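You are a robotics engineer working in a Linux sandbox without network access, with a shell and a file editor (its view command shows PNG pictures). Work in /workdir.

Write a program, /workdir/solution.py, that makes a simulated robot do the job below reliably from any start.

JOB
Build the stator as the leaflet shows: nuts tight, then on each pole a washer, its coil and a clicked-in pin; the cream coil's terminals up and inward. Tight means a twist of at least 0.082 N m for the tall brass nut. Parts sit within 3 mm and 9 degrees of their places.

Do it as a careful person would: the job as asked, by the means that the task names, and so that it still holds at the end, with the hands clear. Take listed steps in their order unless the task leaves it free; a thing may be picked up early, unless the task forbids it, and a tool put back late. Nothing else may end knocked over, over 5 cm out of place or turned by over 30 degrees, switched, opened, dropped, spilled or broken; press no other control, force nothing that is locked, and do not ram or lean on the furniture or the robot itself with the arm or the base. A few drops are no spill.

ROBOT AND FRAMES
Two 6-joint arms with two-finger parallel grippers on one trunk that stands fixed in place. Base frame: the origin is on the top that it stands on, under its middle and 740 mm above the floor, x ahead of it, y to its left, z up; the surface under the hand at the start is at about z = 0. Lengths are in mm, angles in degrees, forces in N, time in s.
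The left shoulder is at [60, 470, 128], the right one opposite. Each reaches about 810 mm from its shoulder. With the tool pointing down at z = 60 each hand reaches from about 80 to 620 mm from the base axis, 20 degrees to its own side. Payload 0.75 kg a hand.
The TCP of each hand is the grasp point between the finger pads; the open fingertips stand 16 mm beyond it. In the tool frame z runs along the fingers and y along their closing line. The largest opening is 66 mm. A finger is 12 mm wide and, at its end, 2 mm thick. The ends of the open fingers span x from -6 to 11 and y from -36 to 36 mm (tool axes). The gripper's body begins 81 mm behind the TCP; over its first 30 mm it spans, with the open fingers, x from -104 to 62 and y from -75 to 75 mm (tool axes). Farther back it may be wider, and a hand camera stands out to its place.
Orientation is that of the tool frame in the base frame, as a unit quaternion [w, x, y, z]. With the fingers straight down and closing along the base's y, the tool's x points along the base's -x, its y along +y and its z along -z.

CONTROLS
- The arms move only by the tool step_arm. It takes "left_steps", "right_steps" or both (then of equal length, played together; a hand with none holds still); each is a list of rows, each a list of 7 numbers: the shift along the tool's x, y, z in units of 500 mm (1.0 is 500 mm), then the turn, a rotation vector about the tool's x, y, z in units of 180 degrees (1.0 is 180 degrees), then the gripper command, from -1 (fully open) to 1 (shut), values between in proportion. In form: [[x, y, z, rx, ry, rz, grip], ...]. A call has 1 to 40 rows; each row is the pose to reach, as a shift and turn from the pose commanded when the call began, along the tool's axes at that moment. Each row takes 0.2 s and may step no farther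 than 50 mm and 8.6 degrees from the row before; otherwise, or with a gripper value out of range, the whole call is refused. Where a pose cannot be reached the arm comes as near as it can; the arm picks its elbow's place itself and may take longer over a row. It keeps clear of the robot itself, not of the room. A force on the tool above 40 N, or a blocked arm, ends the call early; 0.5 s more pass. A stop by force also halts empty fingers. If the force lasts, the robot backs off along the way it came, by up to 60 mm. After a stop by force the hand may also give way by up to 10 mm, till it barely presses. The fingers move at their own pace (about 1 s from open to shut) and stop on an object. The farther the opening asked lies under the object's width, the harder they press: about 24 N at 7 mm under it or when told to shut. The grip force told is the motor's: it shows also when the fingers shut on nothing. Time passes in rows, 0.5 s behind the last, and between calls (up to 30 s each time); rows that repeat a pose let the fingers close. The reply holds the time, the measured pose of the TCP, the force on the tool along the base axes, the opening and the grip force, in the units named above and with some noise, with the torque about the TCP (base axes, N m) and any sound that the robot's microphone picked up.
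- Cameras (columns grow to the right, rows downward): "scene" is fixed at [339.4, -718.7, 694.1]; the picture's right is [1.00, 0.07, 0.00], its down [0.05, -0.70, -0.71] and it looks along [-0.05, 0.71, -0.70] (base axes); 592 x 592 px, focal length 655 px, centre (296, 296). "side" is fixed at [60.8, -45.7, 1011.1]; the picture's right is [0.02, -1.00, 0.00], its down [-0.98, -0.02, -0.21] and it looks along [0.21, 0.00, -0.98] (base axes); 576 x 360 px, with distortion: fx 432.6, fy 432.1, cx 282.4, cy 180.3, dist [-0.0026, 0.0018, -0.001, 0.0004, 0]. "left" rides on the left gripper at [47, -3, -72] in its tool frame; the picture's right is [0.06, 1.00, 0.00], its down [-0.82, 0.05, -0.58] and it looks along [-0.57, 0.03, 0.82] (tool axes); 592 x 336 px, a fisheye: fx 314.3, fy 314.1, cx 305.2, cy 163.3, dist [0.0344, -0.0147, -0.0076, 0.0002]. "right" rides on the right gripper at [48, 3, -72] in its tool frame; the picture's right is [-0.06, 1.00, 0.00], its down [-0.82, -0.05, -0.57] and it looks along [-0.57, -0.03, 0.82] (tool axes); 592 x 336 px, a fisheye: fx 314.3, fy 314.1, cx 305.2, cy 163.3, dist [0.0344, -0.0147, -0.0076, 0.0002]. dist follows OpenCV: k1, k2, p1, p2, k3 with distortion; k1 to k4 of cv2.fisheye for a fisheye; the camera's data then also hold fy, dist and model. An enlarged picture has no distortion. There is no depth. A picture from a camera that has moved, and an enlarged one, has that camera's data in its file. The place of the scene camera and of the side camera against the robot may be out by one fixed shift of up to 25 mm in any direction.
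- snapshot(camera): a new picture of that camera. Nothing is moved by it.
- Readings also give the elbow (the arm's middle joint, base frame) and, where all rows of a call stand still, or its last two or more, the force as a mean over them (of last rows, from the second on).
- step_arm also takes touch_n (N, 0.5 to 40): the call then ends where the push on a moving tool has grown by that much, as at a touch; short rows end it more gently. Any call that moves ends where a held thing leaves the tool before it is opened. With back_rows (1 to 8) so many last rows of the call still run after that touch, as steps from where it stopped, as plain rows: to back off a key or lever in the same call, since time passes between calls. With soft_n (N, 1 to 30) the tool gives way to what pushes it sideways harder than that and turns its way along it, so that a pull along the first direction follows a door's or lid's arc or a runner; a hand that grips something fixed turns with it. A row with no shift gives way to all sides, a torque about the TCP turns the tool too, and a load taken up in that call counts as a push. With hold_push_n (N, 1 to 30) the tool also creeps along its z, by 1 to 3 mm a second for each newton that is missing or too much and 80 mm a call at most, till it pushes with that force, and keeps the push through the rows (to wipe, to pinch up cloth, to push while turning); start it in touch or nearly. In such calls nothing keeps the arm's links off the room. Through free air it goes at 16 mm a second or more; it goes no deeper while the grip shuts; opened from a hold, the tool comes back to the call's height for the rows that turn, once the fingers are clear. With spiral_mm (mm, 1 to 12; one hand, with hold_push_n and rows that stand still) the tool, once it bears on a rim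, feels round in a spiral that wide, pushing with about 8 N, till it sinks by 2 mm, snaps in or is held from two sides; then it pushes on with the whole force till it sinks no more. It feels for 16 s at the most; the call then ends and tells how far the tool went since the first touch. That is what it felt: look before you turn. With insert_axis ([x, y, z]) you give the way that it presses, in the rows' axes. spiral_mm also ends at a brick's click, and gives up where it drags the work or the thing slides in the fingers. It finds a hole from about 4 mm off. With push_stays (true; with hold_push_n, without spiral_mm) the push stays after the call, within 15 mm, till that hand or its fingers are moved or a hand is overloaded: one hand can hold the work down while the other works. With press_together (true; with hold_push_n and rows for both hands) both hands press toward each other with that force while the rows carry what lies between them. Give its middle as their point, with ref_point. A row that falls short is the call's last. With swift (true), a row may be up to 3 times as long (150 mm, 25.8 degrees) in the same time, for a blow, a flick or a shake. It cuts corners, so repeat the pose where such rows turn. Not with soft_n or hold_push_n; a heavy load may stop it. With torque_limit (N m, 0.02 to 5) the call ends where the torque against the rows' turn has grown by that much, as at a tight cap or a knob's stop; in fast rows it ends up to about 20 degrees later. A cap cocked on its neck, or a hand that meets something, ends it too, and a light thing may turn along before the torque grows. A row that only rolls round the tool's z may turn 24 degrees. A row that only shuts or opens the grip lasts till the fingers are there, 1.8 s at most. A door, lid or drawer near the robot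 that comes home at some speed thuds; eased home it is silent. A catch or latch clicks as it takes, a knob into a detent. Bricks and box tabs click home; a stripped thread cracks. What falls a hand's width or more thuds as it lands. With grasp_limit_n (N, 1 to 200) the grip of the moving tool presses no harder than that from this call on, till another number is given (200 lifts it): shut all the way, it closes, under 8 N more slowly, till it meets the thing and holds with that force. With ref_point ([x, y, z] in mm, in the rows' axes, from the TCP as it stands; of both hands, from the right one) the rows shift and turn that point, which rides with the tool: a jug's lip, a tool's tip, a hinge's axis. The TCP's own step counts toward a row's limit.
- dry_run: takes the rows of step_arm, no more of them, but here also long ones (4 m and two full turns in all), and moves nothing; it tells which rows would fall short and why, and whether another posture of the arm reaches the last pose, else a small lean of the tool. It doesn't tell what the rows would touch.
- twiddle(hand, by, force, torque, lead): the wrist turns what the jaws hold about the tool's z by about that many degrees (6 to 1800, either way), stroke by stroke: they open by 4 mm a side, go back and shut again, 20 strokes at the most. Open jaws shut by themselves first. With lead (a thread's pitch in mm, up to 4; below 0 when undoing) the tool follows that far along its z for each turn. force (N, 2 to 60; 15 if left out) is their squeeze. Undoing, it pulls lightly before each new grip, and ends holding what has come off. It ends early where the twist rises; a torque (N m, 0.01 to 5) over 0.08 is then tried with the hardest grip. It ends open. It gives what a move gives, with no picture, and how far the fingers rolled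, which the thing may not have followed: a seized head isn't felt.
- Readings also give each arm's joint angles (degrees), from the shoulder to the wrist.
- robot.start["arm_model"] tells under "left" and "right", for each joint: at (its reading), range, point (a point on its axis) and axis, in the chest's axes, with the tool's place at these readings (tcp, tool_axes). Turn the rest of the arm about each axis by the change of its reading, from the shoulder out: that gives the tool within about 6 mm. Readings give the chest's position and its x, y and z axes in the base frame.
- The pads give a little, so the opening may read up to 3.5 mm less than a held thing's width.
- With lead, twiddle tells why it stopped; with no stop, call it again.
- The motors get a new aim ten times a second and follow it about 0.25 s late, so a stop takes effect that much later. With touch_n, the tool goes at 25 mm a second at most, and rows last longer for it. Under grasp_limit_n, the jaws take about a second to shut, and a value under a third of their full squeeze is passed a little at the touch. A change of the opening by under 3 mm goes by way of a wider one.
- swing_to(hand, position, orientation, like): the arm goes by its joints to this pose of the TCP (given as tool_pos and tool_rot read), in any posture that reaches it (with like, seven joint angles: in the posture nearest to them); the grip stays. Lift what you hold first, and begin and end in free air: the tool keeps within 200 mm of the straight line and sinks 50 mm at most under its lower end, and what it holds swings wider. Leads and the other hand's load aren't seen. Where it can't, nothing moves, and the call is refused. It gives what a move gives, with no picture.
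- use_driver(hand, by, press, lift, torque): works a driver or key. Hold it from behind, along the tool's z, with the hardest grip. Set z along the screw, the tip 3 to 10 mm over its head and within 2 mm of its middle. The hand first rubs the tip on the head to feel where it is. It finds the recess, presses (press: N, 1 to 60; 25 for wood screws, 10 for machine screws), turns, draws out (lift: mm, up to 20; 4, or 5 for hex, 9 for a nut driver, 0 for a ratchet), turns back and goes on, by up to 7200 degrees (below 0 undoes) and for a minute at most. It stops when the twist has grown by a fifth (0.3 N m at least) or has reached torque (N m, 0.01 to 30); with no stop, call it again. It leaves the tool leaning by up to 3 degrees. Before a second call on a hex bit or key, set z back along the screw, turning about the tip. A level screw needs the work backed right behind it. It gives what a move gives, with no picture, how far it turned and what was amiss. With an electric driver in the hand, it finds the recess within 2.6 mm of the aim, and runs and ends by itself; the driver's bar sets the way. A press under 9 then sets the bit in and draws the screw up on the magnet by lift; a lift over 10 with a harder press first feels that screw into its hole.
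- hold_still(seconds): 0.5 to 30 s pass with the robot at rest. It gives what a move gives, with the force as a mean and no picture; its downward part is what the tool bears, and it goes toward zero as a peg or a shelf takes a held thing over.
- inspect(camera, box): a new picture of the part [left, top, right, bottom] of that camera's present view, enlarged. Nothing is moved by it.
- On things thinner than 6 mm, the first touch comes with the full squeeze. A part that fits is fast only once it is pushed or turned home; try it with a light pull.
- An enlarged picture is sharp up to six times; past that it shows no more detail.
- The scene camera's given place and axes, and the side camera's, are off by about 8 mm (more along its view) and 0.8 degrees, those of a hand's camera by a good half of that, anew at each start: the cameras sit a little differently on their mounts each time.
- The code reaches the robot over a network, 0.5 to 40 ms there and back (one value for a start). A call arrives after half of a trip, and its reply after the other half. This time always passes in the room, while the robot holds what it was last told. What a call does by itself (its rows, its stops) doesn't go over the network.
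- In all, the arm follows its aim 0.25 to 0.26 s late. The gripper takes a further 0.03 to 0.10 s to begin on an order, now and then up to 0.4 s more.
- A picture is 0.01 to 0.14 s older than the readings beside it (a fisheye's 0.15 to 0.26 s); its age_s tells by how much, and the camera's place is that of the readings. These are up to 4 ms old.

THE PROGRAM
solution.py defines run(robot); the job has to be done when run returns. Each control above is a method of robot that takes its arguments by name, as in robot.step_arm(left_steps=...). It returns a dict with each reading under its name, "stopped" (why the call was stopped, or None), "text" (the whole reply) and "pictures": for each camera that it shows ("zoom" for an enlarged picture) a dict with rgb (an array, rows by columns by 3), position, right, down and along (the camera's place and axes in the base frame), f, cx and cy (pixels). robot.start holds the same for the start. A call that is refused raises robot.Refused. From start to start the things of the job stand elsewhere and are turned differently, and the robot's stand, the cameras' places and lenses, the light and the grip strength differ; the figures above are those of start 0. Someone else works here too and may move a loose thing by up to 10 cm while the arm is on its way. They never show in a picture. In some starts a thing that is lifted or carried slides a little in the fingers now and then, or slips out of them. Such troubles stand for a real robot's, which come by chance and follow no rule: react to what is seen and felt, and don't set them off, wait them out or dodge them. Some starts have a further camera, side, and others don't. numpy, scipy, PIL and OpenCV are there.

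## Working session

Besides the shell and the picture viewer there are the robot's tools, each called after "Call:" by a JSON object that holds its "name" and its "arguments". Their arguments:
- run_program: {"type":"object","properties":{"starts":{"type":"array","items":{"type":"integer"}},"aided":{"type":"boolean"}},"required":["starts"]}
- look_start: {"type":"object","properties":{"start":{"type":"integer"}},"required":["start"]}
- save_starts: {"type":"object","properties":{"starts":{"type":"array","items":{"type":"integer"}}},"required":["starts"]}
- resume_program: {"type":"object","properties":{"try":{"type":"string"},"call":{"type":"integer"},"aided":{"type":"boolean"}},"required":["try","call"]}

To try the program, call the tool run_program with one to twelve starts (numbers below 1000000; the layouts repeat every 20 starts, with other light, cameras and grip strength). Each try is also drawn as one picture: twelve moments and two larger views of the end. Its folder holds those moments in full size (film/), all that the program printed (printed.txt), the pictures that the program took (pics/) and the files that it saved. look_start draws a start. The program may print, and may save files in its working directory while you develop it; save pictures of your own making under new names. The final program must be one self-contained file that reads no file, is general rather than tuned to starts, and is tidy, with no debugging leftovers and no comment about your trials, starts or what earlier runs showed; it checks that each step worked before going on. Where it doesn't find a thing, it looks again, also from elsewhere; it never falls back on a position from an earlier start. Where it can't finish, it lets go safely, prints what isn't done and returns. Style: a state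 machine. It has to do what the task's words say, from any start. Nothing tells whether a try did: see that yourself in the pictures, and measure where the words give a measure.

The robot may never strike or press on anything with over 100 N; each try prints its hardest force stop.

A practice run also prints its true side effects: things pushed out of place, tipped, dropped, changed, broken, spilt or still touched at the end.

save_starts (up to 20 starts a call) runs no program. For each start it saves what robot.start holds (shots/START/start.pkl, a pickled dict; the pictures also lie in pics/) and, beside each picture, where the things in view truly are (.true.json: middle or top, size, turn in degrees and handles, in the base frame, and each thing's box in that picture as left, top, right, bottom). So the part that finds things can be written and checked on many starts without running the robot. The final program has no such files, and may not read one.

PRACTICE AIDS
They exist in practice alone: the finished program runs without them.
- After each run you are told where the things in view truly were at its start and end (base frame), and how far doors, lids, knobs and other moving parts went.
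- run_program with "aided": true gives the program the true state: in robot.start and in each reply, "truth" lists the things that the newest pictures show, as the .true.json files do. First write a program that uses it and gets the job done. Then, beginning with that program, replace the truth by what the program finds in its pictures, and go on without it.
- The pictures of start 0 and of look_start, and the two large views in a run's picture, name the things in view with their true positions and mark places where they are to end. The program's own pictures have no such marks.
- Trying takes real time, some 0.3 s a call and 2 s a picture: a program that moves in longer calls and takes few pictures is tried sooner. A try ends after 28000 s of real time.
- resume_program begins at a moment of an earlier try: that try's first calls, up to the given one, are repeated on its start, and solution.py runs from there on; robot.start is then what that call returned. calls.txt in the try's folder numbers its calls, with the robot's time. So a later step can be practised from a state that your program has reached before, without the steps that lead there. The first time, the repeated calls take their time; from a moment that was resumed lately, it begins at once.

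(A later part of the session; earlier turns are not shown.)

```bash
cd /workdir; cat src/g_room.py src/h_sight.py src/i_kit.py
```

```text
# ---------------------------------------------------------------------------------------------
# What stands in the way, and moves that keep clear of it.
# ---------------------------------------------------------------------------------------------

class Block:
    """A box about a pose, with its upright edges rounded by radius."""

    def __init__(self, pose, half, radius=0.0):
        self.pose, self.half, self.radius = pose, np.array(half, float), radius

    def moved(self, pose):
        return Block(pose @ self.pose, self.half, self.radius)

    def distance(self, points):
        out = np.abs((points - self.pose[:3, 3]) @ self.pose[:3, :3]) - self.half
        x, y, z = out[..., 0] + self.radius, out[..., 1] + self.radius, out[..., 2]
        flat = np.hypot(np.maximum(x, 0), np.maximum(y, 0)) + np.minimum(np.maximum(x, y), 0) - self.radius
        return np.hypot(np.maximum(flat, 0), np.maximum(z, 0)) + np.minimum(np.maximum(flat, z), 0)

    def corners(self, n=2):
        return carry(self.pose, lattice(*(np.linspace(-h, h, n) for h in self.half)))


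def lattice(*axes):
    return np.array(list(itertools.product(*axes)), float)


def post(radius, low, high, x=0.0, y=0.0):
    return Block(shift(x, y, (low + high) / 2), (radius, radius, (high - low) / 2), radius)


TRUNK = [post(51, 0, 58), post(37, 0, 108), Block(shift(0, 0, 100) @ turn(y=-22) @ shift(z=300), (23, 23, 300), 23)]
FIXTURE_BLOCKS = [Block(shift(z=BASE_Z / 2), (60, 82, BASE_Z / 2)), post(72.3, 8, PLATE_Z), post(26, 0, BOSS_Z)]
FIXTURE_BLOCKS += [post(12.7, 0, HUB_Z)] + [post(6, 0, 11, x, y) for x in (-48, 48) for y in (-70, 70)]
FIXTURE_BLOCKS += [post(2.5, 0, STUD_Z, STUD_RADIUS).moved(turn(z=angle)) for angle in STUDS]

# The hand behind its fingers, as balls: x, y, z in the tool's frame, and radius.
HAND_BALLS = np.vstack([lattice((-14, 14), np.linspace(-63, 63, 7), [-95], [17]),
                        lattice((-90, -68, -46), (-18, 18), (-112, -136), [19]),
                        lattice([0], [0], (-125, -160, -200), [42]),
                        [[52, 0, -80, 13], [32, 0, -88, 10]]])


def finger_points(width):
    points = []
    for corners in finger_corners(width, -70):
        rings = corners[:4] + (corners[4:] - corners[:4]) * np.array([0, 5, 11, 19, 29, 42, 58, 75])[:, None, None] / 85
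        points += [rings, (rings[:, ::2] + rings[:, 1::2]) / 2]
    return np.vstack([p.reshape(-1, 3) for p in points])


def clearance(points, blocks, radii=0.0):
    """For each set of points (sets x points x 3), the least distance to any block, up to 60 mm."""
    least = np.full(len(points), 60.0)
    middle = points.mean(1)
    extent = (norm(points - middle[:, None]) + radii).max(1)
    for block in blocks:
        near = np.flatnonzero(block.distance(middle) - extent < least)
        if len(near):
            least[near] = np.minimum(least[near], (block.distance(points[near]) - radii).min(1))
    return least


def placed(poses, points):
    return points @ poses[:, :3, :3].transpose(0, 2, 1) + poses[:, None, :3, 3]


def body_room(arm, q, blocks):
    """Room left round the hand's body and the forearm, for a stack of joint readings."""
    _, places, poses = arm.links.chain(q + arm.offset)
    forearm = places[:, 2, None] + (places[:, 3] - places[:, 2])[:, None] * np.linspace(0, 0.85, 6)[:, None]
    points = np.concatenate([placed(poses, HAND_BALLS[:, :3]), forearm], 1)
    radii = np.r_[HAND_BALLS[:, 3], np.full(6, 38.0)]
    own_base = post(85, 0, 175, *arm.links.shoulder[:2])
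    return np.minimum.reduce([clearance(points, blocks, radii), (points[..., 2] - radii).min(1),
                              clearance(points[:, :len(HAND_BALLS)], [own_base], HAND_BALLS[:, 3])])


def free_room(arm, q, blocks, load=None):
    """Room left round the whole hand, with the points of a load, in free air."""
    points = finger_points(arm.width if load is not None else OPEN)
    points = placed(arm.pose(q), points if load is None else np.vstack([points, load]))
    own_base = post(105, 0, 30, *arm.links.shoulder[:2])
    return np.minimum.reduce([clearance(points, blocks + [own_base]), points[..., 2].min(1), body_room(arm, q, blocks)])


def reachable(arm, poses, spare=1.0):
    """Joint readings for a stack of poses, and which of them the arm can take."""
    q, left = arm.solve(poses)
    return q, (left > spare) & (arm.links.slack(q) > 3.5) & (q[..., 4] > 12)


def travel(arm, goal, blocks, clutter, load=None):
    """Goes by the joints to these readings, over raised stations where the direct way is too close
    to the blocks or to a layer of clutter, so many mm high, that may lie anywhere."""
    if not arm.in_step:
        arm.regain_step()
    best, best_path = -np.inf, None
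    for route in detours(arm, np.array([arm.q, goal])):
        if arm.links.slack(np.array(route[1:])).min() > 0:
            path = np.vstack([arm.q] + [eased(arm, a, b, arm.weight > 0) for a, b in zip(route, route[1:])])
            gone = np.r_[0, np.cumsum(norm(np.diff(arm.pose(path)[:, :3, 3], axis=0)))]
            rooms = [free_room(arm, path, group, load) for group in (blocks, [Block(EYE, (2000, 2000, clutter))])]
            spare = min((room - np.minimum(np.minimum(room[0] + 0.1 * gone, room[-1] + 0.1 * (gone[-1] - gone)) - 3, 22)).min()
                        for room in rooms)
            if spare > best and rooms[0].min() > min(rooms[0][0], rooms[0][-1], 6) - 3:
                best, best_path = spare, path[1:]
            if best >= 0:
                break
    if best_path is None:
        raise Stuck(f"the {arm.side} arm has no free way")
    arm.follow(best_path)
    arm.confirm()


def detours(arm, ends):
    def raised(q, height):
        pose = arm.pose(q)
        back = unit((arm.links.shoulder - pose[:3, 3]) * [1, 1, 0])
        for pull in (0, 0.3, 0.7, 1.2):
            q, ok = reachable(arm, shift(*height * (UP + pull * back)) @ pose)
            if ok:
                break
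        return q if ok else None

    yield list(ends)
    for heights in ((40, 0), (0, 40), (40, 40), (90, 40), (40, 90), (90, 90), (160, 160)):
        stations = [raised(q, height) for q, height in zip(ends, heights) if height]
        if all(q is not None for q in stations):
            yield [ends[0], *stations, ends[1]]
    folded = [np.r_[q[0], 5, 80, 0, 85, q[5]] for q in ends]
    for height in (40, 90):
        stations = [raised(q, height) for q in ends]
        yield [q for q in (ends[0], stations[0], *folded, stations[1], ends[1]) if q is not None]


def eased(arm, a, b, gentle):
    """Rows from a to b that gather and lose speed over two rows each."""
    poses = arm.links.tool(np.linspace(a, b, 13))
    steps = np.abs(np.array([gap(p, n) for p, n in zip(poses, poses[1:])]))
    count = 12 * max(norm(steps[:, :3]).max() / 42, norm(steps[:, 3:]).max() / 7.6) * (1.6 if gentle else 1)
    count = int(count + 2.5)
    speed = np.minimum(np.minimum(np.arange(count), np.arange(count)[::-1]) + 1, 3)
    return a + (b - a) * (np.cumsum(speed) / speed.sum())[:, None]


def viewpoints(arm, target, distance, blocks, aside):
    """Joint readings from which the hand camera sees a point, so many degrees aside from the tool's z;
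    and for each the direction from the point to the camera."""
    sight = np.array([-np.sin(aside * RAD), 0, np.cos(aside * RAD)])
    leans = [EYE] + [turn(z=way) @ turn(y=tilt) @ turn(z=-way) for tilt in (15, 30, 40) for way in range(0, 360, 45)]
    poses = np.array([shift(*target) @ lean @ turn(z=yaw) @ turn(y=180) @ shift(*-(arm.mount[:3, 3] + distance * sight))
                      for lean in leans for yaw in range(0, 360, 30)])
    q, ok = reachable(arm, poses, 4)
    q = q[ok]
    q = q[free_room(arm, q, blocks) > 25] if len(q) else q
    return q, unit((arm.pose(q) @ arm.mount)[:, :3, 3] - target)


def effort(arm, q):
    """About how many seconds a move to these readings takes."""
    return np.abs((q - arm.q) / [22, 22, 25, 38, 38, 38]).max(-1)


# ---------------------------------------------------------------------------------------------
# Locating shapes, and learning from the fixture how the joints and cameras are off.
# ---------------------------------------------------------------------------------------------

def locate(view, shape, guesses, cov, reach=0.0, blockers=(), tries=3):
    """The best fit near any of these poses in the room; reach: how far sideways it may lie, in mm."""
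    back = inv(view.pose)
    blockers = [(other, back @ place) for other, place in blockers]
    starts = [(back @ guess, 0) for guess in guesses]
    if reach:
        starts = sorted((slide(view, shape, pose, reach, blockers) for pose, _ in starts), key=lambda s: -s[1])[:tries]
    best = Fit(starts[0][0])
    for pose, _ in starts:
        fit = refine(view, shape, search(view, shape, pose, cov, blockers), cov, blockers, prior=pose)
        best = fit if fit.quality > best.quality else best
    best.pose = view.pose @ best.pose
    return best


class Calibration:
    """For each arm six joint offsets and its camera's move on the mount; then the fixture's x, y and yaw."""

    def __init__(self, arms):
        self.arms, self.sightings, self.prior = arms, [], np.zeros(27)
        self.width = np.r_[np.tile([1.2, 0.6, 0.6, 3.5, 2.5, 3.5, 5, 5, 5, 0.5, 0.5, 0.5], 2), 80, 80, 6]
        self.values, self.cov = self.prior.copy(), np.diag(self.width ** 2)

    def guess(self, x, y):
        self.prior[24:26] = self.values[24:26] = x, y

    def fixture(self, values=None):
        x, y, yaw = (self.values if values is None else values)[24:]
        return shift(x, y) @ turn(z=yaw)

    def expected(self, values, arm, q):
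        """The fixture as the camera should see it at these readings."""
        own = values[12 * self.arms.index(arm):][:12]
        return inv(arm.links.tool(q + own[:6]) @ arm.told_mount @ nudge(own[6:])) @ self.fixture(values)

    def slope(self, arm, q):
        pose, slope = self.expected(self.values, arm, q), np.zeros((6, 27))
        for k in [*range(12 * self.arms.index(arm), 12 * self.arms.index(arm) + 12), 24, 25, 26]:
            slope[:, k] = gap(pose, self.expected(self.values + 1e-3 * np.eye(27)[k], arm, q)) / 1e-3
        return slope

    def doubt(self, arm, q):
        slope = self.slope(arm, q)
        return slope @ self.cov @ slope.T + spread(0.3, 0.2)

    def add(self, arm, view, fit):
        noise = np.linalg.inv(fit.info + 1e-4 * np.eye(6)) + spread(0.25, 0.18)
        self.sightings.append((arm, view.q, inv(view.pose) @ fit.pose, np.linalg.inv(noise)))
        for k in range(4):
            normal, pull = np.diag(self.width ** -2.0), (self.prior - self.values) / self.width ** 2
            for seer, q, pose, weight in self.sightings:
                miss, slope = gap(self.expected(self.values, seer, q), pose), self.slope(seer, q)
                weight = weight / (1 + miss @ weight @ miss / 30 * (k > 1))
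                normal, pull = normal + slope.T @ weight @ slope, pull + slope.T @ weight @ miss
            self.cov = np.linalg.inv(normal)
            self.values = self.values + self.cov @ pull
        for seer, own in zip(self.arms, self.values[:24].reshape(2, 12)):
            seer.offset, seer.mount = own[:6], seer.told_mount @ nudge(own[6:])

    def sight(self, arm, view):
        """Looks for the fixture in a picture and learns from it; tells whether it was found."""
        fixture, doubt = self.fixture(), self.doubt(arm, view.q)
        loose = np.sqrt(np.diag(doubt))
        reach = 3 * loose[:3].max()
        if reach > 7.5:
            places = (-80, 0, 80) if reach > 55 else [0]
            yaws = np.arange(-2, 3) * 0.7 * loose[5] if loose[5] > 2 else [0]
            guesses = [shift(x, y) @ fixture @ turn(z=yaw) for x, y, yaw in lattice(places, places, yaws)]
            cov = spread(3, (loose[3], loose[4], 2)) + spread((0, 0, min(reach / 3, 10)), 0, inv(fixture) @ view.pose)
            fit = locate(view, FIXTURE, guesses, cov, min(reach, 50), tries=5)
        else:
            fit = locate(view, FIXTURE, [fixture], 3 * doubt + spread(0.5, 0.3))
        found = fit.quality > 0.6 and fit.count > 250
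        if found:
            self.add(arm, view, fit)
        return found


# ---------------------------------------------------------------------------------------------
# The kinds of part: how each looks, rests, is held and goes in. Then the steps of the leaflet.
# ---------------------------------------------------------------------------------------------

OUTWARD = np.array([1.0, 0.0, 0.0])
ALONG_X, ALONG_Y = turn(z=90), EYE


class Hold:
    """A point of a part between the pads, the closing line, the width there and how deep the point lies."""

    def __init__(self, point, line, width, depth, cost=0.0, beside=PAD[0], pushes_only=False):
        self.width, self.cost, self.pushes_only = width, cost, pushes_only
        self.grips = [shift(*point) @ line @ turn(z=side) @ turn(y=tilt) @ shift(-beside, 0, depth - FINGER_Z)
                      for side in (0, 180) for tilt in np.arange(0, 360, 7.5)]


class Way:
    """How a part goes to its seat: against `out`, led by its point `tip`, engaged over the last `entry` mm.
    aim: the slack in mm and degrees where it enters; home: how many mm short it may stay; push: N at the end;
    engaged: mm after which it stays on by itself; feels: whether it may feel for its hole."""

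    def __init__(self, out, tip, entry, aim, home, push, engaged=2.5, feels=False):
        self.out, self.tip, self.entry, self.aim = out, -tip * out, entry, aim
        self.home, self.push, self.engaged, self.feels = home, push, engaged, feels

    def at(self, seat, depth):
        return seat @ shift(*depth * self.out)


class Kind:
    """rests: poses on a level support, the usual one first; it can be set down in those of `stands`.
    tint: ranges of hue, saturation and brightness; turns and flips: its symmetries."""

    def __init__(self, name, shape, blocks, holds, way, rests, stands, tint,
                 turns=1, flips=False, lookalikes=1, weight=0.0):
        self.name, self.shape, self.blocks, self.way = name, shape, blocks, way
        self.rests, self.stands, self.tint, self.weight = rests, [rests[k] for k in stands], tint, weight
        self.twins = np.array([turn(z=360 * k / turns) @ turn(x=180 * flip)
                               for flip in range(1 + flips) for k in range(turns)])
        self.lookalikes = [turn(z=360 * k / lookalikes) for k in range(1, lookalikes)]
        self.corners = np.vstack([block.corners() for block in blocks])
        self.middle = blocks[0].pose[:3, 3] if len(blocks) < 3 else np.zeros(3)
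        self.size = norm(self.corners - self.middle).max()
        pairs = [(grip, hold) for hold in holds for grip in hold.grips
                 if clearance(carry(grip, finger_points(hold.width + 2.5))[None], blocks)[0] > 0.3]
        self.grips, self.holds = np.array([grip for grip, _ in pairs]), [hold for _, hold in pairs]

    def stances(self, rest, step):
        """The rest turned in steps about the upright, but for turns that look the same."""
        poses = []
        for yaw in np.arange(0, 360, step):
            pose = turn(z=yaw) @ rest
            if not any(np.abs(other @ self.twins - pose).max((1, 2)).min() < 1e-6 for other in poses):
                poses.append(pose)
        return poses

    def nearest_twin(self, pose, like):
        poses = pose @ self.twins
        return poses[(poses[:, :3, :3] * like[:3, :3]).sum((1, 2)).argmax()]


class Part:
    def __init__(self, kind, pose):
        self.kind, self.pose, self.seat = kind, pose, None
        self.set_downs, self.fast = 0, kind not in (NUT, PIN)

    def blocks(self):
        return [block.moved(self.pose) for block in self.kind.blocks]


class Seat:
    """A part's place, in the core's frame or else in the fixture's."""

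    def __init__(self, kind, place, on_core=True):
        self.kind, self.place, self.on_core = kind, place, on_core
        self.part, self.done, self.tries = None, False, 0


def coil_kind(name, flange, winding, bulge, height, tint, terminals=False):
    return Kind(name, coil_shape(flange, winding, bulge, terminals),
                [Block(EYE, (COIL_T / 2, 18.4, height))] + [Block(shift(-8.8, 0, 18), (1.5, 9, 3.6))] * terminals,
                [Hold((x, 0, 0), ALONG_Y, 37.0, 2.5) for x in (-2.5, 2.5)] + [Hold((0, 0, 0), ALONG_X, COIL_T, 1.5, 3)],
                Way(OUTWARD, COIL_T / 2, 32.4, (1.5, 0.8, 0.45, 1.5, 2, 2), 0.9, 5, engaged=13),
                [shift(z=height), shift(z=COIL_T / 2) @ turn(y=-90), shift(z=18.5) @ turn(x=90)]
                + [shift(z=COIL_T / 2) @ turn(y=90), shift(z=18.5) @ turn(x=-90)] * terminals, [0, 1], tint,
                turns=2 - terminals, flips=not terminals, lookalikes=1 + terminals)


CORE = Kind("core", core_shape(),
            [Block(turn(z=a) @ shift(x), (half, wide, 6)) for a in POLES for x, half, wide in ((14, 14, 20.3), (45, 17, 9.55))],
            [Hold(carry(turn(z=a), (37, 0, 0.7)), turn(z=a), 19.1, depth, cost) for a in POLES
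             for depth, cost in ((4.3, 0), (2.3, 1))],
            Way(UP, 6, STUD_Z - POLE_Z + 6, (0.4, 0.4, 1.5, 0.7, 0.7, 0.8), 1.5, 3),
            [shift(z=6)], [0], None, lookalikes=5, weight=5.2)
NUT = Kind("nut", nut_shape(), [Block(turn(z=a), (6, 3.46, 6)) for a in (0, 60, 120)],
           [Hold((0, 0, 2), ALONG_X, 12.0, 3.5, 0.3, beside=0), Hold((0, 0, 1), ALONG_X, 12.0, 2.5),
            Hold((0, 0, 0), ALONG_Y, 13.9, 1.5, 4)],
           Way(UP, 6, STUD_Z - CORE_Z, (0.45, 0.45, 1.3, 1.2, 1.2, 5), 1.5, 0, feels=True),
           [shift(z=6), shift(z=6) @ turn(y=90)], [0], ((33, 55), (0.42, 1), (0.2, 9)), turns=6, flips=True)
WASHER = Kind("washer", washer_shape(), [Block(EYE, (WASHER_T / 2, 17.3, 13.3))],
              [Hold((0, 0, z), ALONG_Y, 34.6, 2, z / 5) for z in (0, 3)]
              + [Hold((5, 0, 0), ALONG_Y, 34.6, 2, pushes_only=True)],
              Way(OUTWARD, WASHER_T / 2, POLE_TIP - POLE_ROOT, (1.5, 0.8, 0.45, 1.5, 2, 2), 2.3, 3, engaged=8),
              [shift(z=18.5), shift(z=WASHER_T / 2) @ turn(y=90)], [], ((-25, 12), (0.33, 1), (0.15, 9)), turns=2, flips=True)
CREAM = coil_kind("cream coil", (18.0, 14.4), (18.6, 14.6), 0.9, 14.45, ((27, 58), (0.09, 0.33), (0.85, 9)), True)
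COPPER = coil_kind("copper coil", (18.5, 14.8), (17.95, 14.2), 0.0, 14.95, ((13, 27), (0.42, 1), (0.25, 9)))
GREEN = coil_kind("green coil", (18.45, 14.7), (18.6, 15.15), 1.25, 15.1, ((100, 170), (0.3, 1), (0.15, 9)))
PIN = Kind("pin", pin_shape(), [post(6, 0, PIN_HEAD), post(2, -PIN_SHANK, 0)],
           [Hold((0, 0, 5.3), ALONG_Y, 12.0, 1.5), Hold((0, 0, 7), ALONG_Y, 12.0, 1, 1)],
           Way(UP, PIN_SHANK, PIN_SHANK, (0.35, 0.35, 1.2, 1.5, 1.5, 5), 1.2, 22, feels=True),
           [shift(z=PIN_SHANK), shift(z=6) @ turn(y=90), shift(z=PIN_HEAD) @ turn(x=180)], [1],
           ((37, 58), (0.5, 1), (0.3, 9)), turns=24)
PICKUP = Kind("pickup", pickup_shape(), [Block(shift(z=13.5), (6.45, 8.9, 13.5)), Block(shift(z=1.5), (6.5, 19, 1.5))],
              [Hold((0, 0, 17.5), ALONG_Y, 17.9, 1.5)],
              Way(UP, 0, DOWEL_Z - PLATE_Z, (0.35, 0.35, 1.2, 1, 1.5, 1), 1.8, 9, feels=True),
              [EYE, shift(z=6.5) @ turn(y=90)], [0], ((-180, 180), (0, 0.4), (0, 0.62)), turns=2)
KINDS = [GREEN, COPPER, WASHER, CREAM, NUT, PIN, CORE, PICKUP]


def leaflet_steps():
    def on_poles(kind, poles, radius, height=0.0):
        return [Seat(kind, turn(z=angle) @ shift(radius, 0, height)) for angle in poles]

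    coil_radius = POLE_ROOT + WASHER_T + COIL_T / 2
    return [[Seat(CORE, shift(z=POLE_Z), on_core=False)],
            on_poles(NUT, STUDS, STUD_RADIUS, 12),
            on_poles(WASHER, POLES, POLE_ROOT + WASHER_T / 2),
            on_poles(CREAM, POLES[:1], coil_radius),
            on_poles(COPPER, POLES[1:3], coil_radius),
            on_poles(GREEN, POLES[3:], coil_radius),
            on_poles(PIN, POLES, PIN_RADIUS, 6),
            [Seat(PICKUP, shift(DOWEL_RADIUS, 0, PLATE_Z), on_core=False)]]
```

```bash
cd /workdir; cat src/m_job.py
```

```text
# ---------------------------------------------------------------------------------------------
# The job, as a state machine. Each state is a method that returns the next state.
# ---------------------------------------------------------------------------------------------

SIGHTINGS, MOST_TRIES, MOST_TROUBLES = 5, 14, 25
NUT_PITCH, NUT_TWIST = 0.8, 0.16  # mm a turn; N m as read, which includes the wrist's own friction
ENTRY_OFFSETS = [(0, 0), (0, 0), (0, 0.7), (0, -0.7), (0.8, 0), (-0.8, 0)]  # mm across the way in, try by try


class State(enum.Enum):
    CALIBRATE = "calibrate"
    SURVEY = "survey"
    PLAN = "plan"
    SEARCH = "search"
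    FETCH = "fetch"
    SET_DOWN = "set_down"
    CARRY = "bring"
    ENTER = "enter"
    PUSH = "push"
    SCREW = "screw"
    RELEASE = "release"
    CHECK = "check"
    RECOVER = "recover"
    FINISH = "finish"


class Job:
    def __init__(self, robot):
        self.arms = [Arm(robot, side) for side in ("right", "left")]
        self.bench, self.steps = Bench(self.arms), leaflet_steps()
        self.arm, self.task, self.missing, self.troubles, self.reason = None, None, None, 0, ""

    # Moves and looks that several states use.

    def go(self, q):
        """Takes the working arm, with what it holds, to these readings."""
        held = self.task.held if self.task else None
        part, load = (None, None) if held is None else (self.task.part, carry(held, self.task.part.kind.corners))
        travel(self.arm, q, self.bench.blocks(part), self.bench.clutter, load)

    def go_above(self, tool):
        self.go(self.arm.solve(shift(z=HOVER) @ tool)[0])

    def move(self, tool, pace=8.0):
        self.arm.line(tool, pace)
        self.arm.confirm()

    def rise(self, height=HOVER):
        self.move(shift(z=height) @ self.arm.pose())

    def park(self):
        self.go(self.arm.solve(shift(280, self.arm.links.shoulder[1], 270) @ turn(y=180))[0])

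    def call_up(self, arm):
        """Only one arm works at a time; the other waits over its own shoulder's side."""
        if self.arm not in (None, arm):
            self.park()
        self.arm, arm.opening = arm, OPEN

    def nearest_arm(self, point):
        return min(self.arms, key=lambda arm: norm(arm.links.shoulder - point))

    def overlook(self, point, distance, unlike=(), aside=29.0):
        """Points the camera at a place: steeply, but from another direction than those given."""
        q, rays = viewpoints(self.arm, point, distance, self.bench.blocks(), aside)
        if not len(q):
            return None
        slant = np.arccos(rays[:, 2]) / RAD
        cost = np.maximum(slant, 15) / 6 + effort(self.arm, q) + sum(lack(norm(rays - ray), 0.55, 0.15) for ray in unlike)
        self.go(q[cost.argmin()])
        return rays[cost.argmin()]

    def wide_view(self):
        arm = self.arm
        return arm.look(carry(arm.pose() @ arm.mount, 400 * arm.lens.rays(arm.lens.centre + lattice((-145, 145), (-165, 125)))))

    def spots(self):
        """Places whose pictures cover the bench, in the order of a round trip of each arm."""
        return [np.array([x, self.bench.fixture[1, 3] + y, 0.0])
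                for y, way in ((290, 1), (80, -1), (-340, 1), (-130, -1)) for x in (120, 310, 500)[::way]]

    def seat_in(self, view, seat, others=()):
        """A seat's pose by the core or fixture in this picture, which is free of the arm's own errors."""
        bench = self.bench
        shape, pose = (CORE.shape, bench.core.pose) if seat.on_core else (FIXTURE, bench.fixture)
        point = (pose @ seat.place)[:3, 3]
        blockers = [pair for pair in bench.blockers(point, self.task.part) if pair[0] is not shape] + list(others)
        for loose in (1.0, 2.5):
            fit = locate(view, shape, [pose], resting(pose, point, loose, (0.4, 0.4, 0.8)), 0, blockers)
            if fit.quality > SURE and fit.count > 80:
                return fit.pose @ seat.place
        return pose @ seat.place

    def find_load(self, view):
        """Measures how the part lies in the fingers; tells whether it was seen there."""
        task, tool = self.task, self.arm.pose()
        pose, about = tool @ task.held, inv(task.held) @ shift(*PAD)
        fit = locate(view, task.part.kind.shape, [pose], spread((1, 0.5, 1), (1.5, 4, 1.5), about))
        if fit.quality < SURE + 0.15:
            slid = [tool @ shift(*PAD) @ turn(y=angle) @ shift(x, 0, z) @ shift(*-PAD) @ task.held
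                    for angle, x, z in lattice((-30, -15, 0, 15, 30), (-4, 0, 4), (-1, 4))]
            other = locate(view, task.part.kind.shape, slid, spread((2, 0.6, 2), (3, 7, 3), about), 2, tries=6)
            fit = other if other.quality > fit.quality + 0.05 else fit
        if fit.quality > SURE:
            task.held = inv(tool) @ fit.pose
            self.arm.balance = task.held[:3, 3]
        return fit.quality > SURE

    def load_view(self, *points):
        task = self.task
        return self.arm.look(np.vstack([carry(self.arm.pose() @ task.held, task.part.kind.corners), *points]), 16)

    def holding(self):
        return self.task is not None and self.task.held is not None and self.arm.width > 0.25 * self.task.hold.width - 1

    def depth(self):
        """How far the held part is from home."""
        task = self.task
        way = task.part.kind.way
        return (carry(inv(task.target) @ self.arm.pose() @ task.held, way.tip) - way.tip) @ way.out

    def tool_at(self, depth):
        return self.task.part.kind.way.at(self.task.target, depth) @ inv(self.task.held)

    def lose(self, part, point):
        """Forgets a part that is not where it was thought to be."""
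        self.bench.parts.remove(part)
        if part.seat:
            part.seat.part, part.seat.done = None, False
        self.task, self.missing = None, (part.kind, point)
        return State.SEARCH

    def give_up(self, reason):
        self.reason = reason
        return State.FINISH

    # The states.

    def calibrate(self):
        """Each hand camera sees the fixture from several sides; that finds it and tells the joints' errors."""
        calibration = Calibration(self.arms)
        self.call_up(self.arms[1])
        for arm in self.arms:
            self.call_up(arm)
            tried, seen = [], 0
            while seen < SIGHTINGS:
                if len(tried) == 3 * SIGHTINGS:
                    return self.give_up("the fixture was not found")
                if not calibration.sightings:
                    calibration.guess(320 - 90 * (len(tried) // 5), (-40, -190, 110, -300, 220)[len(tried) % 5])
                point = calibration.fixture()[:3, 3] + 30 * UP
                q, rays = viewpoints(arm, point, 220 if seen else 280 if calibration.sightings else 340, self.bench.blocks(), 19)
                cost = lack(rays[:, 2], 0.72, 0.01) + 8 * effort(arm, q) * bool(seen)
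                if tried:
                    cost -= np.min([norm((q - other)[:, 3:] * [1.5, 1.5, 0.6]) for other in tried], 0) * (1 if seen else 0.2)
                if not seen:
                    cost += 100 * arm.pose(q)[:, 2, 2] + np.abs(q[:, 5] + 90) / 3
                tried.append(q[cost.argmin()] if len(q) else arm.q)
                self.go(tried[-1])
                seen += calibration.sight(arm, arm.look(point[None], 100 if seen else 170))
        self.bench.fixture = calibration.fixture()
        return State.SURVEY

    def survey(self):
        views = []
        for k, spot in enumerate(self.spots()):
            self.call_up(self.arms[k < 6])
            if self.overlook(spot, 350) is not None:
                views.append(self.wide_view())
        self.bench.find_leaflet(views)
        self.bench.find_racks(views)
        for kind in KINDS:
            self.bench.discover(kind, views, sum(len(step) for step in self.steps if step[0].kind is kind))
        self.bench.clutter = 30.0
        return State.PLAN

    def plan(self):
        """Picks the next grasp within the first step of the leaflet that is not done."""
        self.task = None
        seats = next(filter(None, ([seat for seat in step if not seat.done] for step in self.steps)), None)
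        if seats is None:
            return State.FINISH
        kind = seats[0].kind
        planner, started = Planner(self.bench, kind), [seat for seat in seats if seat.part]
        parts = [part for part in self.bench.parts if part.kind is kind and part.seat is None]
        if started:
            self.task = planner.finish(started[0])
            if self.task is None:
                return self.give_up(f"no grip reaches the {kind.name} on its seat")
        elif len(parts) < len(seats):
            self.missing = kind, (parts[0].pose if parts else self.bench.fixture)[:3, 3]
            return State.SEARCH
        else:
            self.task, part = planner.bring(parts, seats)
            if self.task is None:
                seats[0].tries += 3
                if seats[0].tries > MOST_TRIES:
                    return self.give_up(f"no grip reaches the {kind.name}")
                return self.lose(part, part.pose[:3, 3])
        self.task.seat.tries += 1
        if self.task.seat.tries > MOST_TRIES:
            return self.give_up(f"the {kind.name} did not go home")
        return State.FETCH

    def search(self):
        """Looks for a missing part: round its last place from several sides, then over the whole bench."""
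        kind, last = self.missing
        last = np.array([*last[:2], 0.0])
        spots = sorted(self.spots(), key=lambda spot: norm(spot - last))
        seen = {}
        for spot, distance in [(last, 300), (last, 240), (last, 240)] + [(spot, 330) for spot in 2 * spots]:
            self.call_up(self.nearest_arm(spot))
            rays = seen.setdefault(tuple(spot), [])
            ray = self.overlook(spot, distance, rays)
            if ray is not None:
                rays.append(ray)
                if self.bench.discover(kind, [self.wide_view()], 1):
                    return State.PLAN
        return self.give_up(f"a {kind.name} was not found")

    def fetch(self):
        """Looks at the part from just above, grips it, and lifts it unless it is on its seat."""
        task = self.task
        part, kind, arm = task.part, task.part.kind, task.arm
        self.call_up(arm)
        self.go_above(part.pose @ task.grip)
        if part.seat:
            if not self.find_on_seat(arm.look(carry(part.pose, kind.corners), 22)):
                return State.CHECK
        else:
            pose = self.bench.examine(arm.look(carry(part.pose, kind.corners), 20), part)
            if pose is None:
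                self.bench.false_finds.append((kind, carry(part.pose, kind.middle)))
                return self.lose(part, part.pose[:3, 3])
            moved, part.pose = gap(part.pose, pose), pose
            cost = loose_cost(arm, pose, task.grip[None], np.array([task.hold.width]), self.bench.blocks(part), least=-0.5)
            if norm(moved[:3]) > 14 or norm(moved[3:]) > 35 or cost[0] == np.inf:
                return State.PLAN
        goal, width = part.pose @ task.grip, np.array([task.hold.width])
        blocks = self.bench.blocks(part)
        rooms = {margin: finger_room(goal[None], width, margin, blocks)[0] for margin in (PICK_MARGIN, 7, 4)}
        arm.fingers(task.hold.width + max(rooms, key=lambda margin: min(rooms[margin], 1.5) + margin / 5))
        if norm(gap(shift(z=HOVER) @ goal, arm.pose())) > 5:
            self.move(shift(z=HOVER - 8) @ goal)
        self.move(goal)
        arm.settle(goal, PAD, (0.45, 0.45, 0.8, 1, 1, 2) if part.seat and kind is NUT else (0.8, 0.7, 0.8, 1.5, 1.5, 1.5), goal[:3, :3])
        arm.confirm()
        arm.relax()
        off = gap(goal, arm.pose()) * [1, 0, 1, 0, 1, 0]
        arm.fingers(0)
        if not -4 < arm.width - task.hold.width < 2.5:
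            arm.fingers(task.hold.width + PICK_MARGIN)
            self.rise()
            return State.PLAN
        task.held = inv(task.grip @ nudge(off))
        if part.seat:
            return State.SCREW if kind is NUT else State.PUSH
        arm.weight, arm.balance = kind.weight, task.held[:3, 3]
        self.move(shift(z=HOVER) @ goal, 6)
        return State.CARRY if task.spot is None else State.SET_DOWN

    def set_down(self):
        """Leaves the part on the table, to take it again with another grip or the other arm."""
        task, arm = self.task, self.arm
        self.go_above(task.spot @ inv(task.held))
        self.find_load(self.load_view())
        self.move(shift(z=4) @ task.spot @ inv(task.held))
        arm.settle(shift(z=2) @ task.spot @ inv(task.held), PAD, (3, 3, 1, 2, 2, 2))
        arm.inch(shift(z=-1) @ task.spot @ inv(task.held), PAD, (3, 3, 0.5, 2, 2, 2), rows=2)
        task.part.pose, task.part.set_downs = task.spot, task.part.set_downs + 1
        self.let_go()
        return State.PLAN

    def bring(self):
        """Brings the part above its seat and makes sure that, as it lies in the fingers, it can go in."""
        task, kind = self.task, self.task.part.kind
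        task.target = self.bench.seat_pose(task.seat)
        self.go_above(self.tool_at(kind.way.entry + STAND_OFF))
        seen = self.find_load(self.load_view())
        if not self.holding():
            raise Stuck(f"the {kind.name} slipped out")
        cost, stops = seat_cost(self.arm, kind.way, task.target, inv(task.held)[None],
                                np.array([task.hold.width]), self.bench.blocks(task.part))
        task.stop = stops[0]
        if cost[0] < np.inf and (seen or abs(self.arm.width - task.hold.width) < 2.5) and task.misses < 2 * len(ENTRY_OFFSETS):
            return State.ENTER
        task.spot = Planner(self.bench, kind).put_aside(task)
        return State.SET_DOWN if task.spot is not None else self.give_up(f"the {kind.name} cannot be put anywhere")

    def enter(self):
        """Lines the part up by a picture of both it and its seat, and starts it on."""
        task, arm, kind = self.task, self.arm, self.task.part.kind
        way, before = kind.way, task.held
        self.move(self.tool_at(way.entry + STAND_OFF))
        view = self.load_view(carry(task.target, kind.corners))
        self.find_load(view)
        if np.abs(gap(before, task.held)).max() > 4:
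            self.rise()
            task.misses += 1
            return State.CARRY
        across, up = ENTRY_OFFSETS[task.misses % len(ENTRY_OFFSETS)]
        offset = across * np.array([0, 1, 0]) + up * np.cross(way.out, [0, 1, 0])
        task.target = self.seat_in(view, task.seat, [(kind.shape, arm.pose() @ task.held)]) @ shift(*offset)
        tip, axes = carry(task.held, way.tip), task.target[:3, :3]
        arm.settle(self.tool_at(way.entry + 2.5), tip, way.aim, axes)
        arm.confirm()
        arm.inch(self.tool_at(way.entry - 5), tip, np.maximum(way.aim, (0, 0, 0, 3, 3, 1)), axes, rows=3)
        if self.depth() > way.entry - 2.3 and way.feels:
            arm.feel(-axes @ way.out)
        if self.depth() < way.entry - 2.3 or not way.feels:
            self.slide_on(way.entry - way.engaged - 3)
        if self.depth() < way.entry - way.engaged:
            return State.PUSH
        self.move(self.tool_at(way.entry + STAND_OFF), 4)
        self.rise()
        task.misses += 1
        return State.CARRY

    def slide_on(self, goal):
        """Moves the part along its way in short stretches, as long as it follows."""
        while self.depth() > goal + 1.5:
            before = self.depth()
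            aim = max(goal, before - 10)
            self.move(self.tool_at(aim), 4)
            if aim == goal or self.depth() > before - 4:
                break

    def push(self):
        """Takes a started part home, or as near as the fingers allow; a pin is pressed till it clicks."""
        task, arm, part = self.task, self.arm, self.task.part
        way = part.kind.way
        self.slide_on(task.stop + 0.5 if task.stop > 2 else way.entry - 6 if part.kind is NUT else -1.5)
        if task.stop <= 2 and self.depth() < 5:
            axes = task.target[:3, :3]
            for force in np.linspace(0, way.push, int(np.ceil(way.push / 4)) + 1)[1:]:
                if part.kind is not PIN or arm.clicks == task.clicks:
                    arm.inch(self.tool_at(self.depth() - 1.5), carry(task.held, way.tip), (0.6, 0.6, 0.6, 3, 3, 3), axes,
                             force=-force * axes @ way.out, rows=2)
        part.fast |= part.kind is PIN and arm.clicks > task.clicks
        return State.RELEASE

    def screw(self):
        """Runs the nut down in strokes of five flats and tightens it by the torque that the wrist reads."""
        task, arm = self.task, self.arm
        sign, axis = arm.links.sign, task.target[:3, 3] + task.part.pose[2, 3] * UP - task.target[2, 3] * UP
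        height, turned = arm.pose()[2, 3], 0.0
        for _ in range(16):
            before = arm.q[5]
            free = arm.roll(145 - sign * arm.order[5], torque_limit=0.06)
            turned += sign * (arm.q[5] - before)
            if not free and self.tighten():
                task.part.fast = True
                break
            if not self.holding():
                break
            if sign * arm.order[5] > 100:
                arm.fingers(19)
                arm.roll(-300)
                goal = arm.pose()
                goal[:3, 3] = *(axis[:2] - 12 * goal[:2, 2]), height - min(turned / 360 * NUT_PITCH, 5)
                arm.inch(goal, np.array([0, 0, 12.0]), (1, 1, 1, 2, 2, 9))
                arm.fingers(0)
        return State.RELEASE

    def tighten(self):
        """After the twist has risen: turns on in small steps and tells whether the nut is tight."""
        arm = self.arm
        arm.relax()
        width, turned = arm.width, 0
        while turned < 24:
            arm.roll(3, 2)
            arm.wait(0.6)
            turned += 3
            if arm.twist() > NUT_TWIST or arm.twist() > 0.7 * NUT_TWIST and arm.width > width + 0.6:
                arm.roll(-4, 2)
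                return True
        return False

    def let_go(self):
        arm = self.arm
        arm.weight = 0.0
        arm.relax()
        arm.fingers(self.task.hold.width + RELEASE_MARGIN)
        self.task.held = None
        self.rise()

    def release(self):
        task = self.task
        task.part.pose = task.part.kind.way.at(self.bench.seat_pose(task.seat), max(self.depth(), 0))
        task.part.seat, task.seat.part = task.seat, task.part
        self.let_go()
        self.arm.fingers(OPEN)
        return State.CHECK

    def find_on_seat(self, view):
        """Finds the task's part somewhere along its way in; tells whether it is there."""
        task, bench = self.task, self.bench
        part, kind, way = task.part, task.part.kind, task.part.kind.way
        seat = self.seat_in(view, task.seat, [(kind.shape, part.pose)])
        hang = shift(z=-0.9 * way.out[0])
        guesses = [way.at(seat, depth) @ hang @ turn(z=yaw) for depth in np.arange(0, way.entry, 2)
                   for yaw in ((0, 15, 30, 45) if kind is NUT else [0])]
        cov = spread(0.6 + way.out, (2, 7, 4) if kind is WASHER else (3, 3, 6 if kind is NUT else 2))
        fit = locate(view, kind.shape, guesses, cov, 1.0, bench.blockers(seat[:3, 3], part), tries=5)
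        off = inv(seat) @ fit.pose
        depth = off[:3, 3] @ way.out
        if fit.quality <= SURE or norm(off[:3, 3] - depth * way.out) > 3.5:
            return False
        task.target, part.pose = seat, kind.nearest_twin(fit.pose, part.pose)
        tilt = np.arccos(min(way.out @ off[:3, :3] @ way.out, 1)) / RAD
        task.seat.done = part.fast and depth < way.home and tilt < 6.5
        self.dbg=depth,tilt,fit.quality
        return True

    def check(self):
        """Sees where the part has come to rest, from other sides too if need be."""
        task, bench = self.task, self.bench
        part, seat = task.part, bench.seat_pose(task.seat)
        rays = [unit((self.arm.pose() @ self.arm.mount)[:3, 3] - seat[:3, 3])]
        while not self.find_on_seat(self.arm.look(np.vstack([carry(pose, part.kind.corners) for pose in (seat, part.pose)]), 22)):
            ray = self.overlook(seat[:3, 3], 170, rays, 22) if len(rays) < 3 else None
            if ray is None:
                return self.lose(part, seat[:3, 3])
            rays.append(ray)
        if task.seat.done:
            part.pose = seat
            bench.core = part if part.kind is CORE else bench.core
        return State.PLAN

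    def recover(self):
        """After a move that was stopped or refused: goes on with the part if it is still held."""
        task, arm = self.task, self.arm
        if self.bench.fixture is None or not self.bench.parts:
            self.rise()
            return State.CALIBRATE if self.bench.fixture is None else State.SURVEY
        if self.holding():
            way = task.part.kind.way
            if task.target is not None and self.depth() < way.entry - way.engaged:
                off = gap(self.tool_at(self.depth()), arm.pose())
                if norm(off[:3]) < 6:
                    return State.RELEASE
            self.rise(20)
            task.misses += 1
            return State.CARRY if task.spot is None else State.SET_DOWN
        place, dropped = carry(arm.pose(), PAD), task is not None and task.held is not None
        arm.weight = 0.0
        if dropped:
            task.held = None
        if place[2] < 90:
            arm.fingers(max(arm.opening, task.hold.width + RELEASE_MARGIN) if task else arm.opening)
            self.rise()
        if dropped and task.part.seat:
            return State.CHECK
        return self.lose(task.part, place) if dropped else State.PLAN

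    def finish(self):
        """Lets go of anything still held, takes the hand away and tells what is left undone."""
        if self.holding():
            self.task.spot = Planner(self.bench, self.task.part.kind).put_aside(self.task)
            self.set_down() if self.task.spot is not None else self.let_go()
        self.task, self.arm.opening = None, OPEN
        self.park()

    def report(self):
        left = [seat.kind.name for step in self.steps for seat in step if not seat.done]
        print(f"Not done: {', '.join(left)} ({self.reason})." if left else "The stator is built.")


def run(robot):
    job, state = Job(robot), State.CALIBRATE
    while state is not State.FINISH:
        try:
            state = getattr(job, state.value)()
        except (Stuck, robot.Refused) as trouble:
            job.troubles += 1
            state = State.RECOVER if job.troubles < MOST_TROUBLES else job.give_up(str(trouble))
    try:
        job.finish()
    except (Stuck, robot.Refused) as trouble:
        print(f"The hand could not be taken away: {trouble}.")
    job.report()
```

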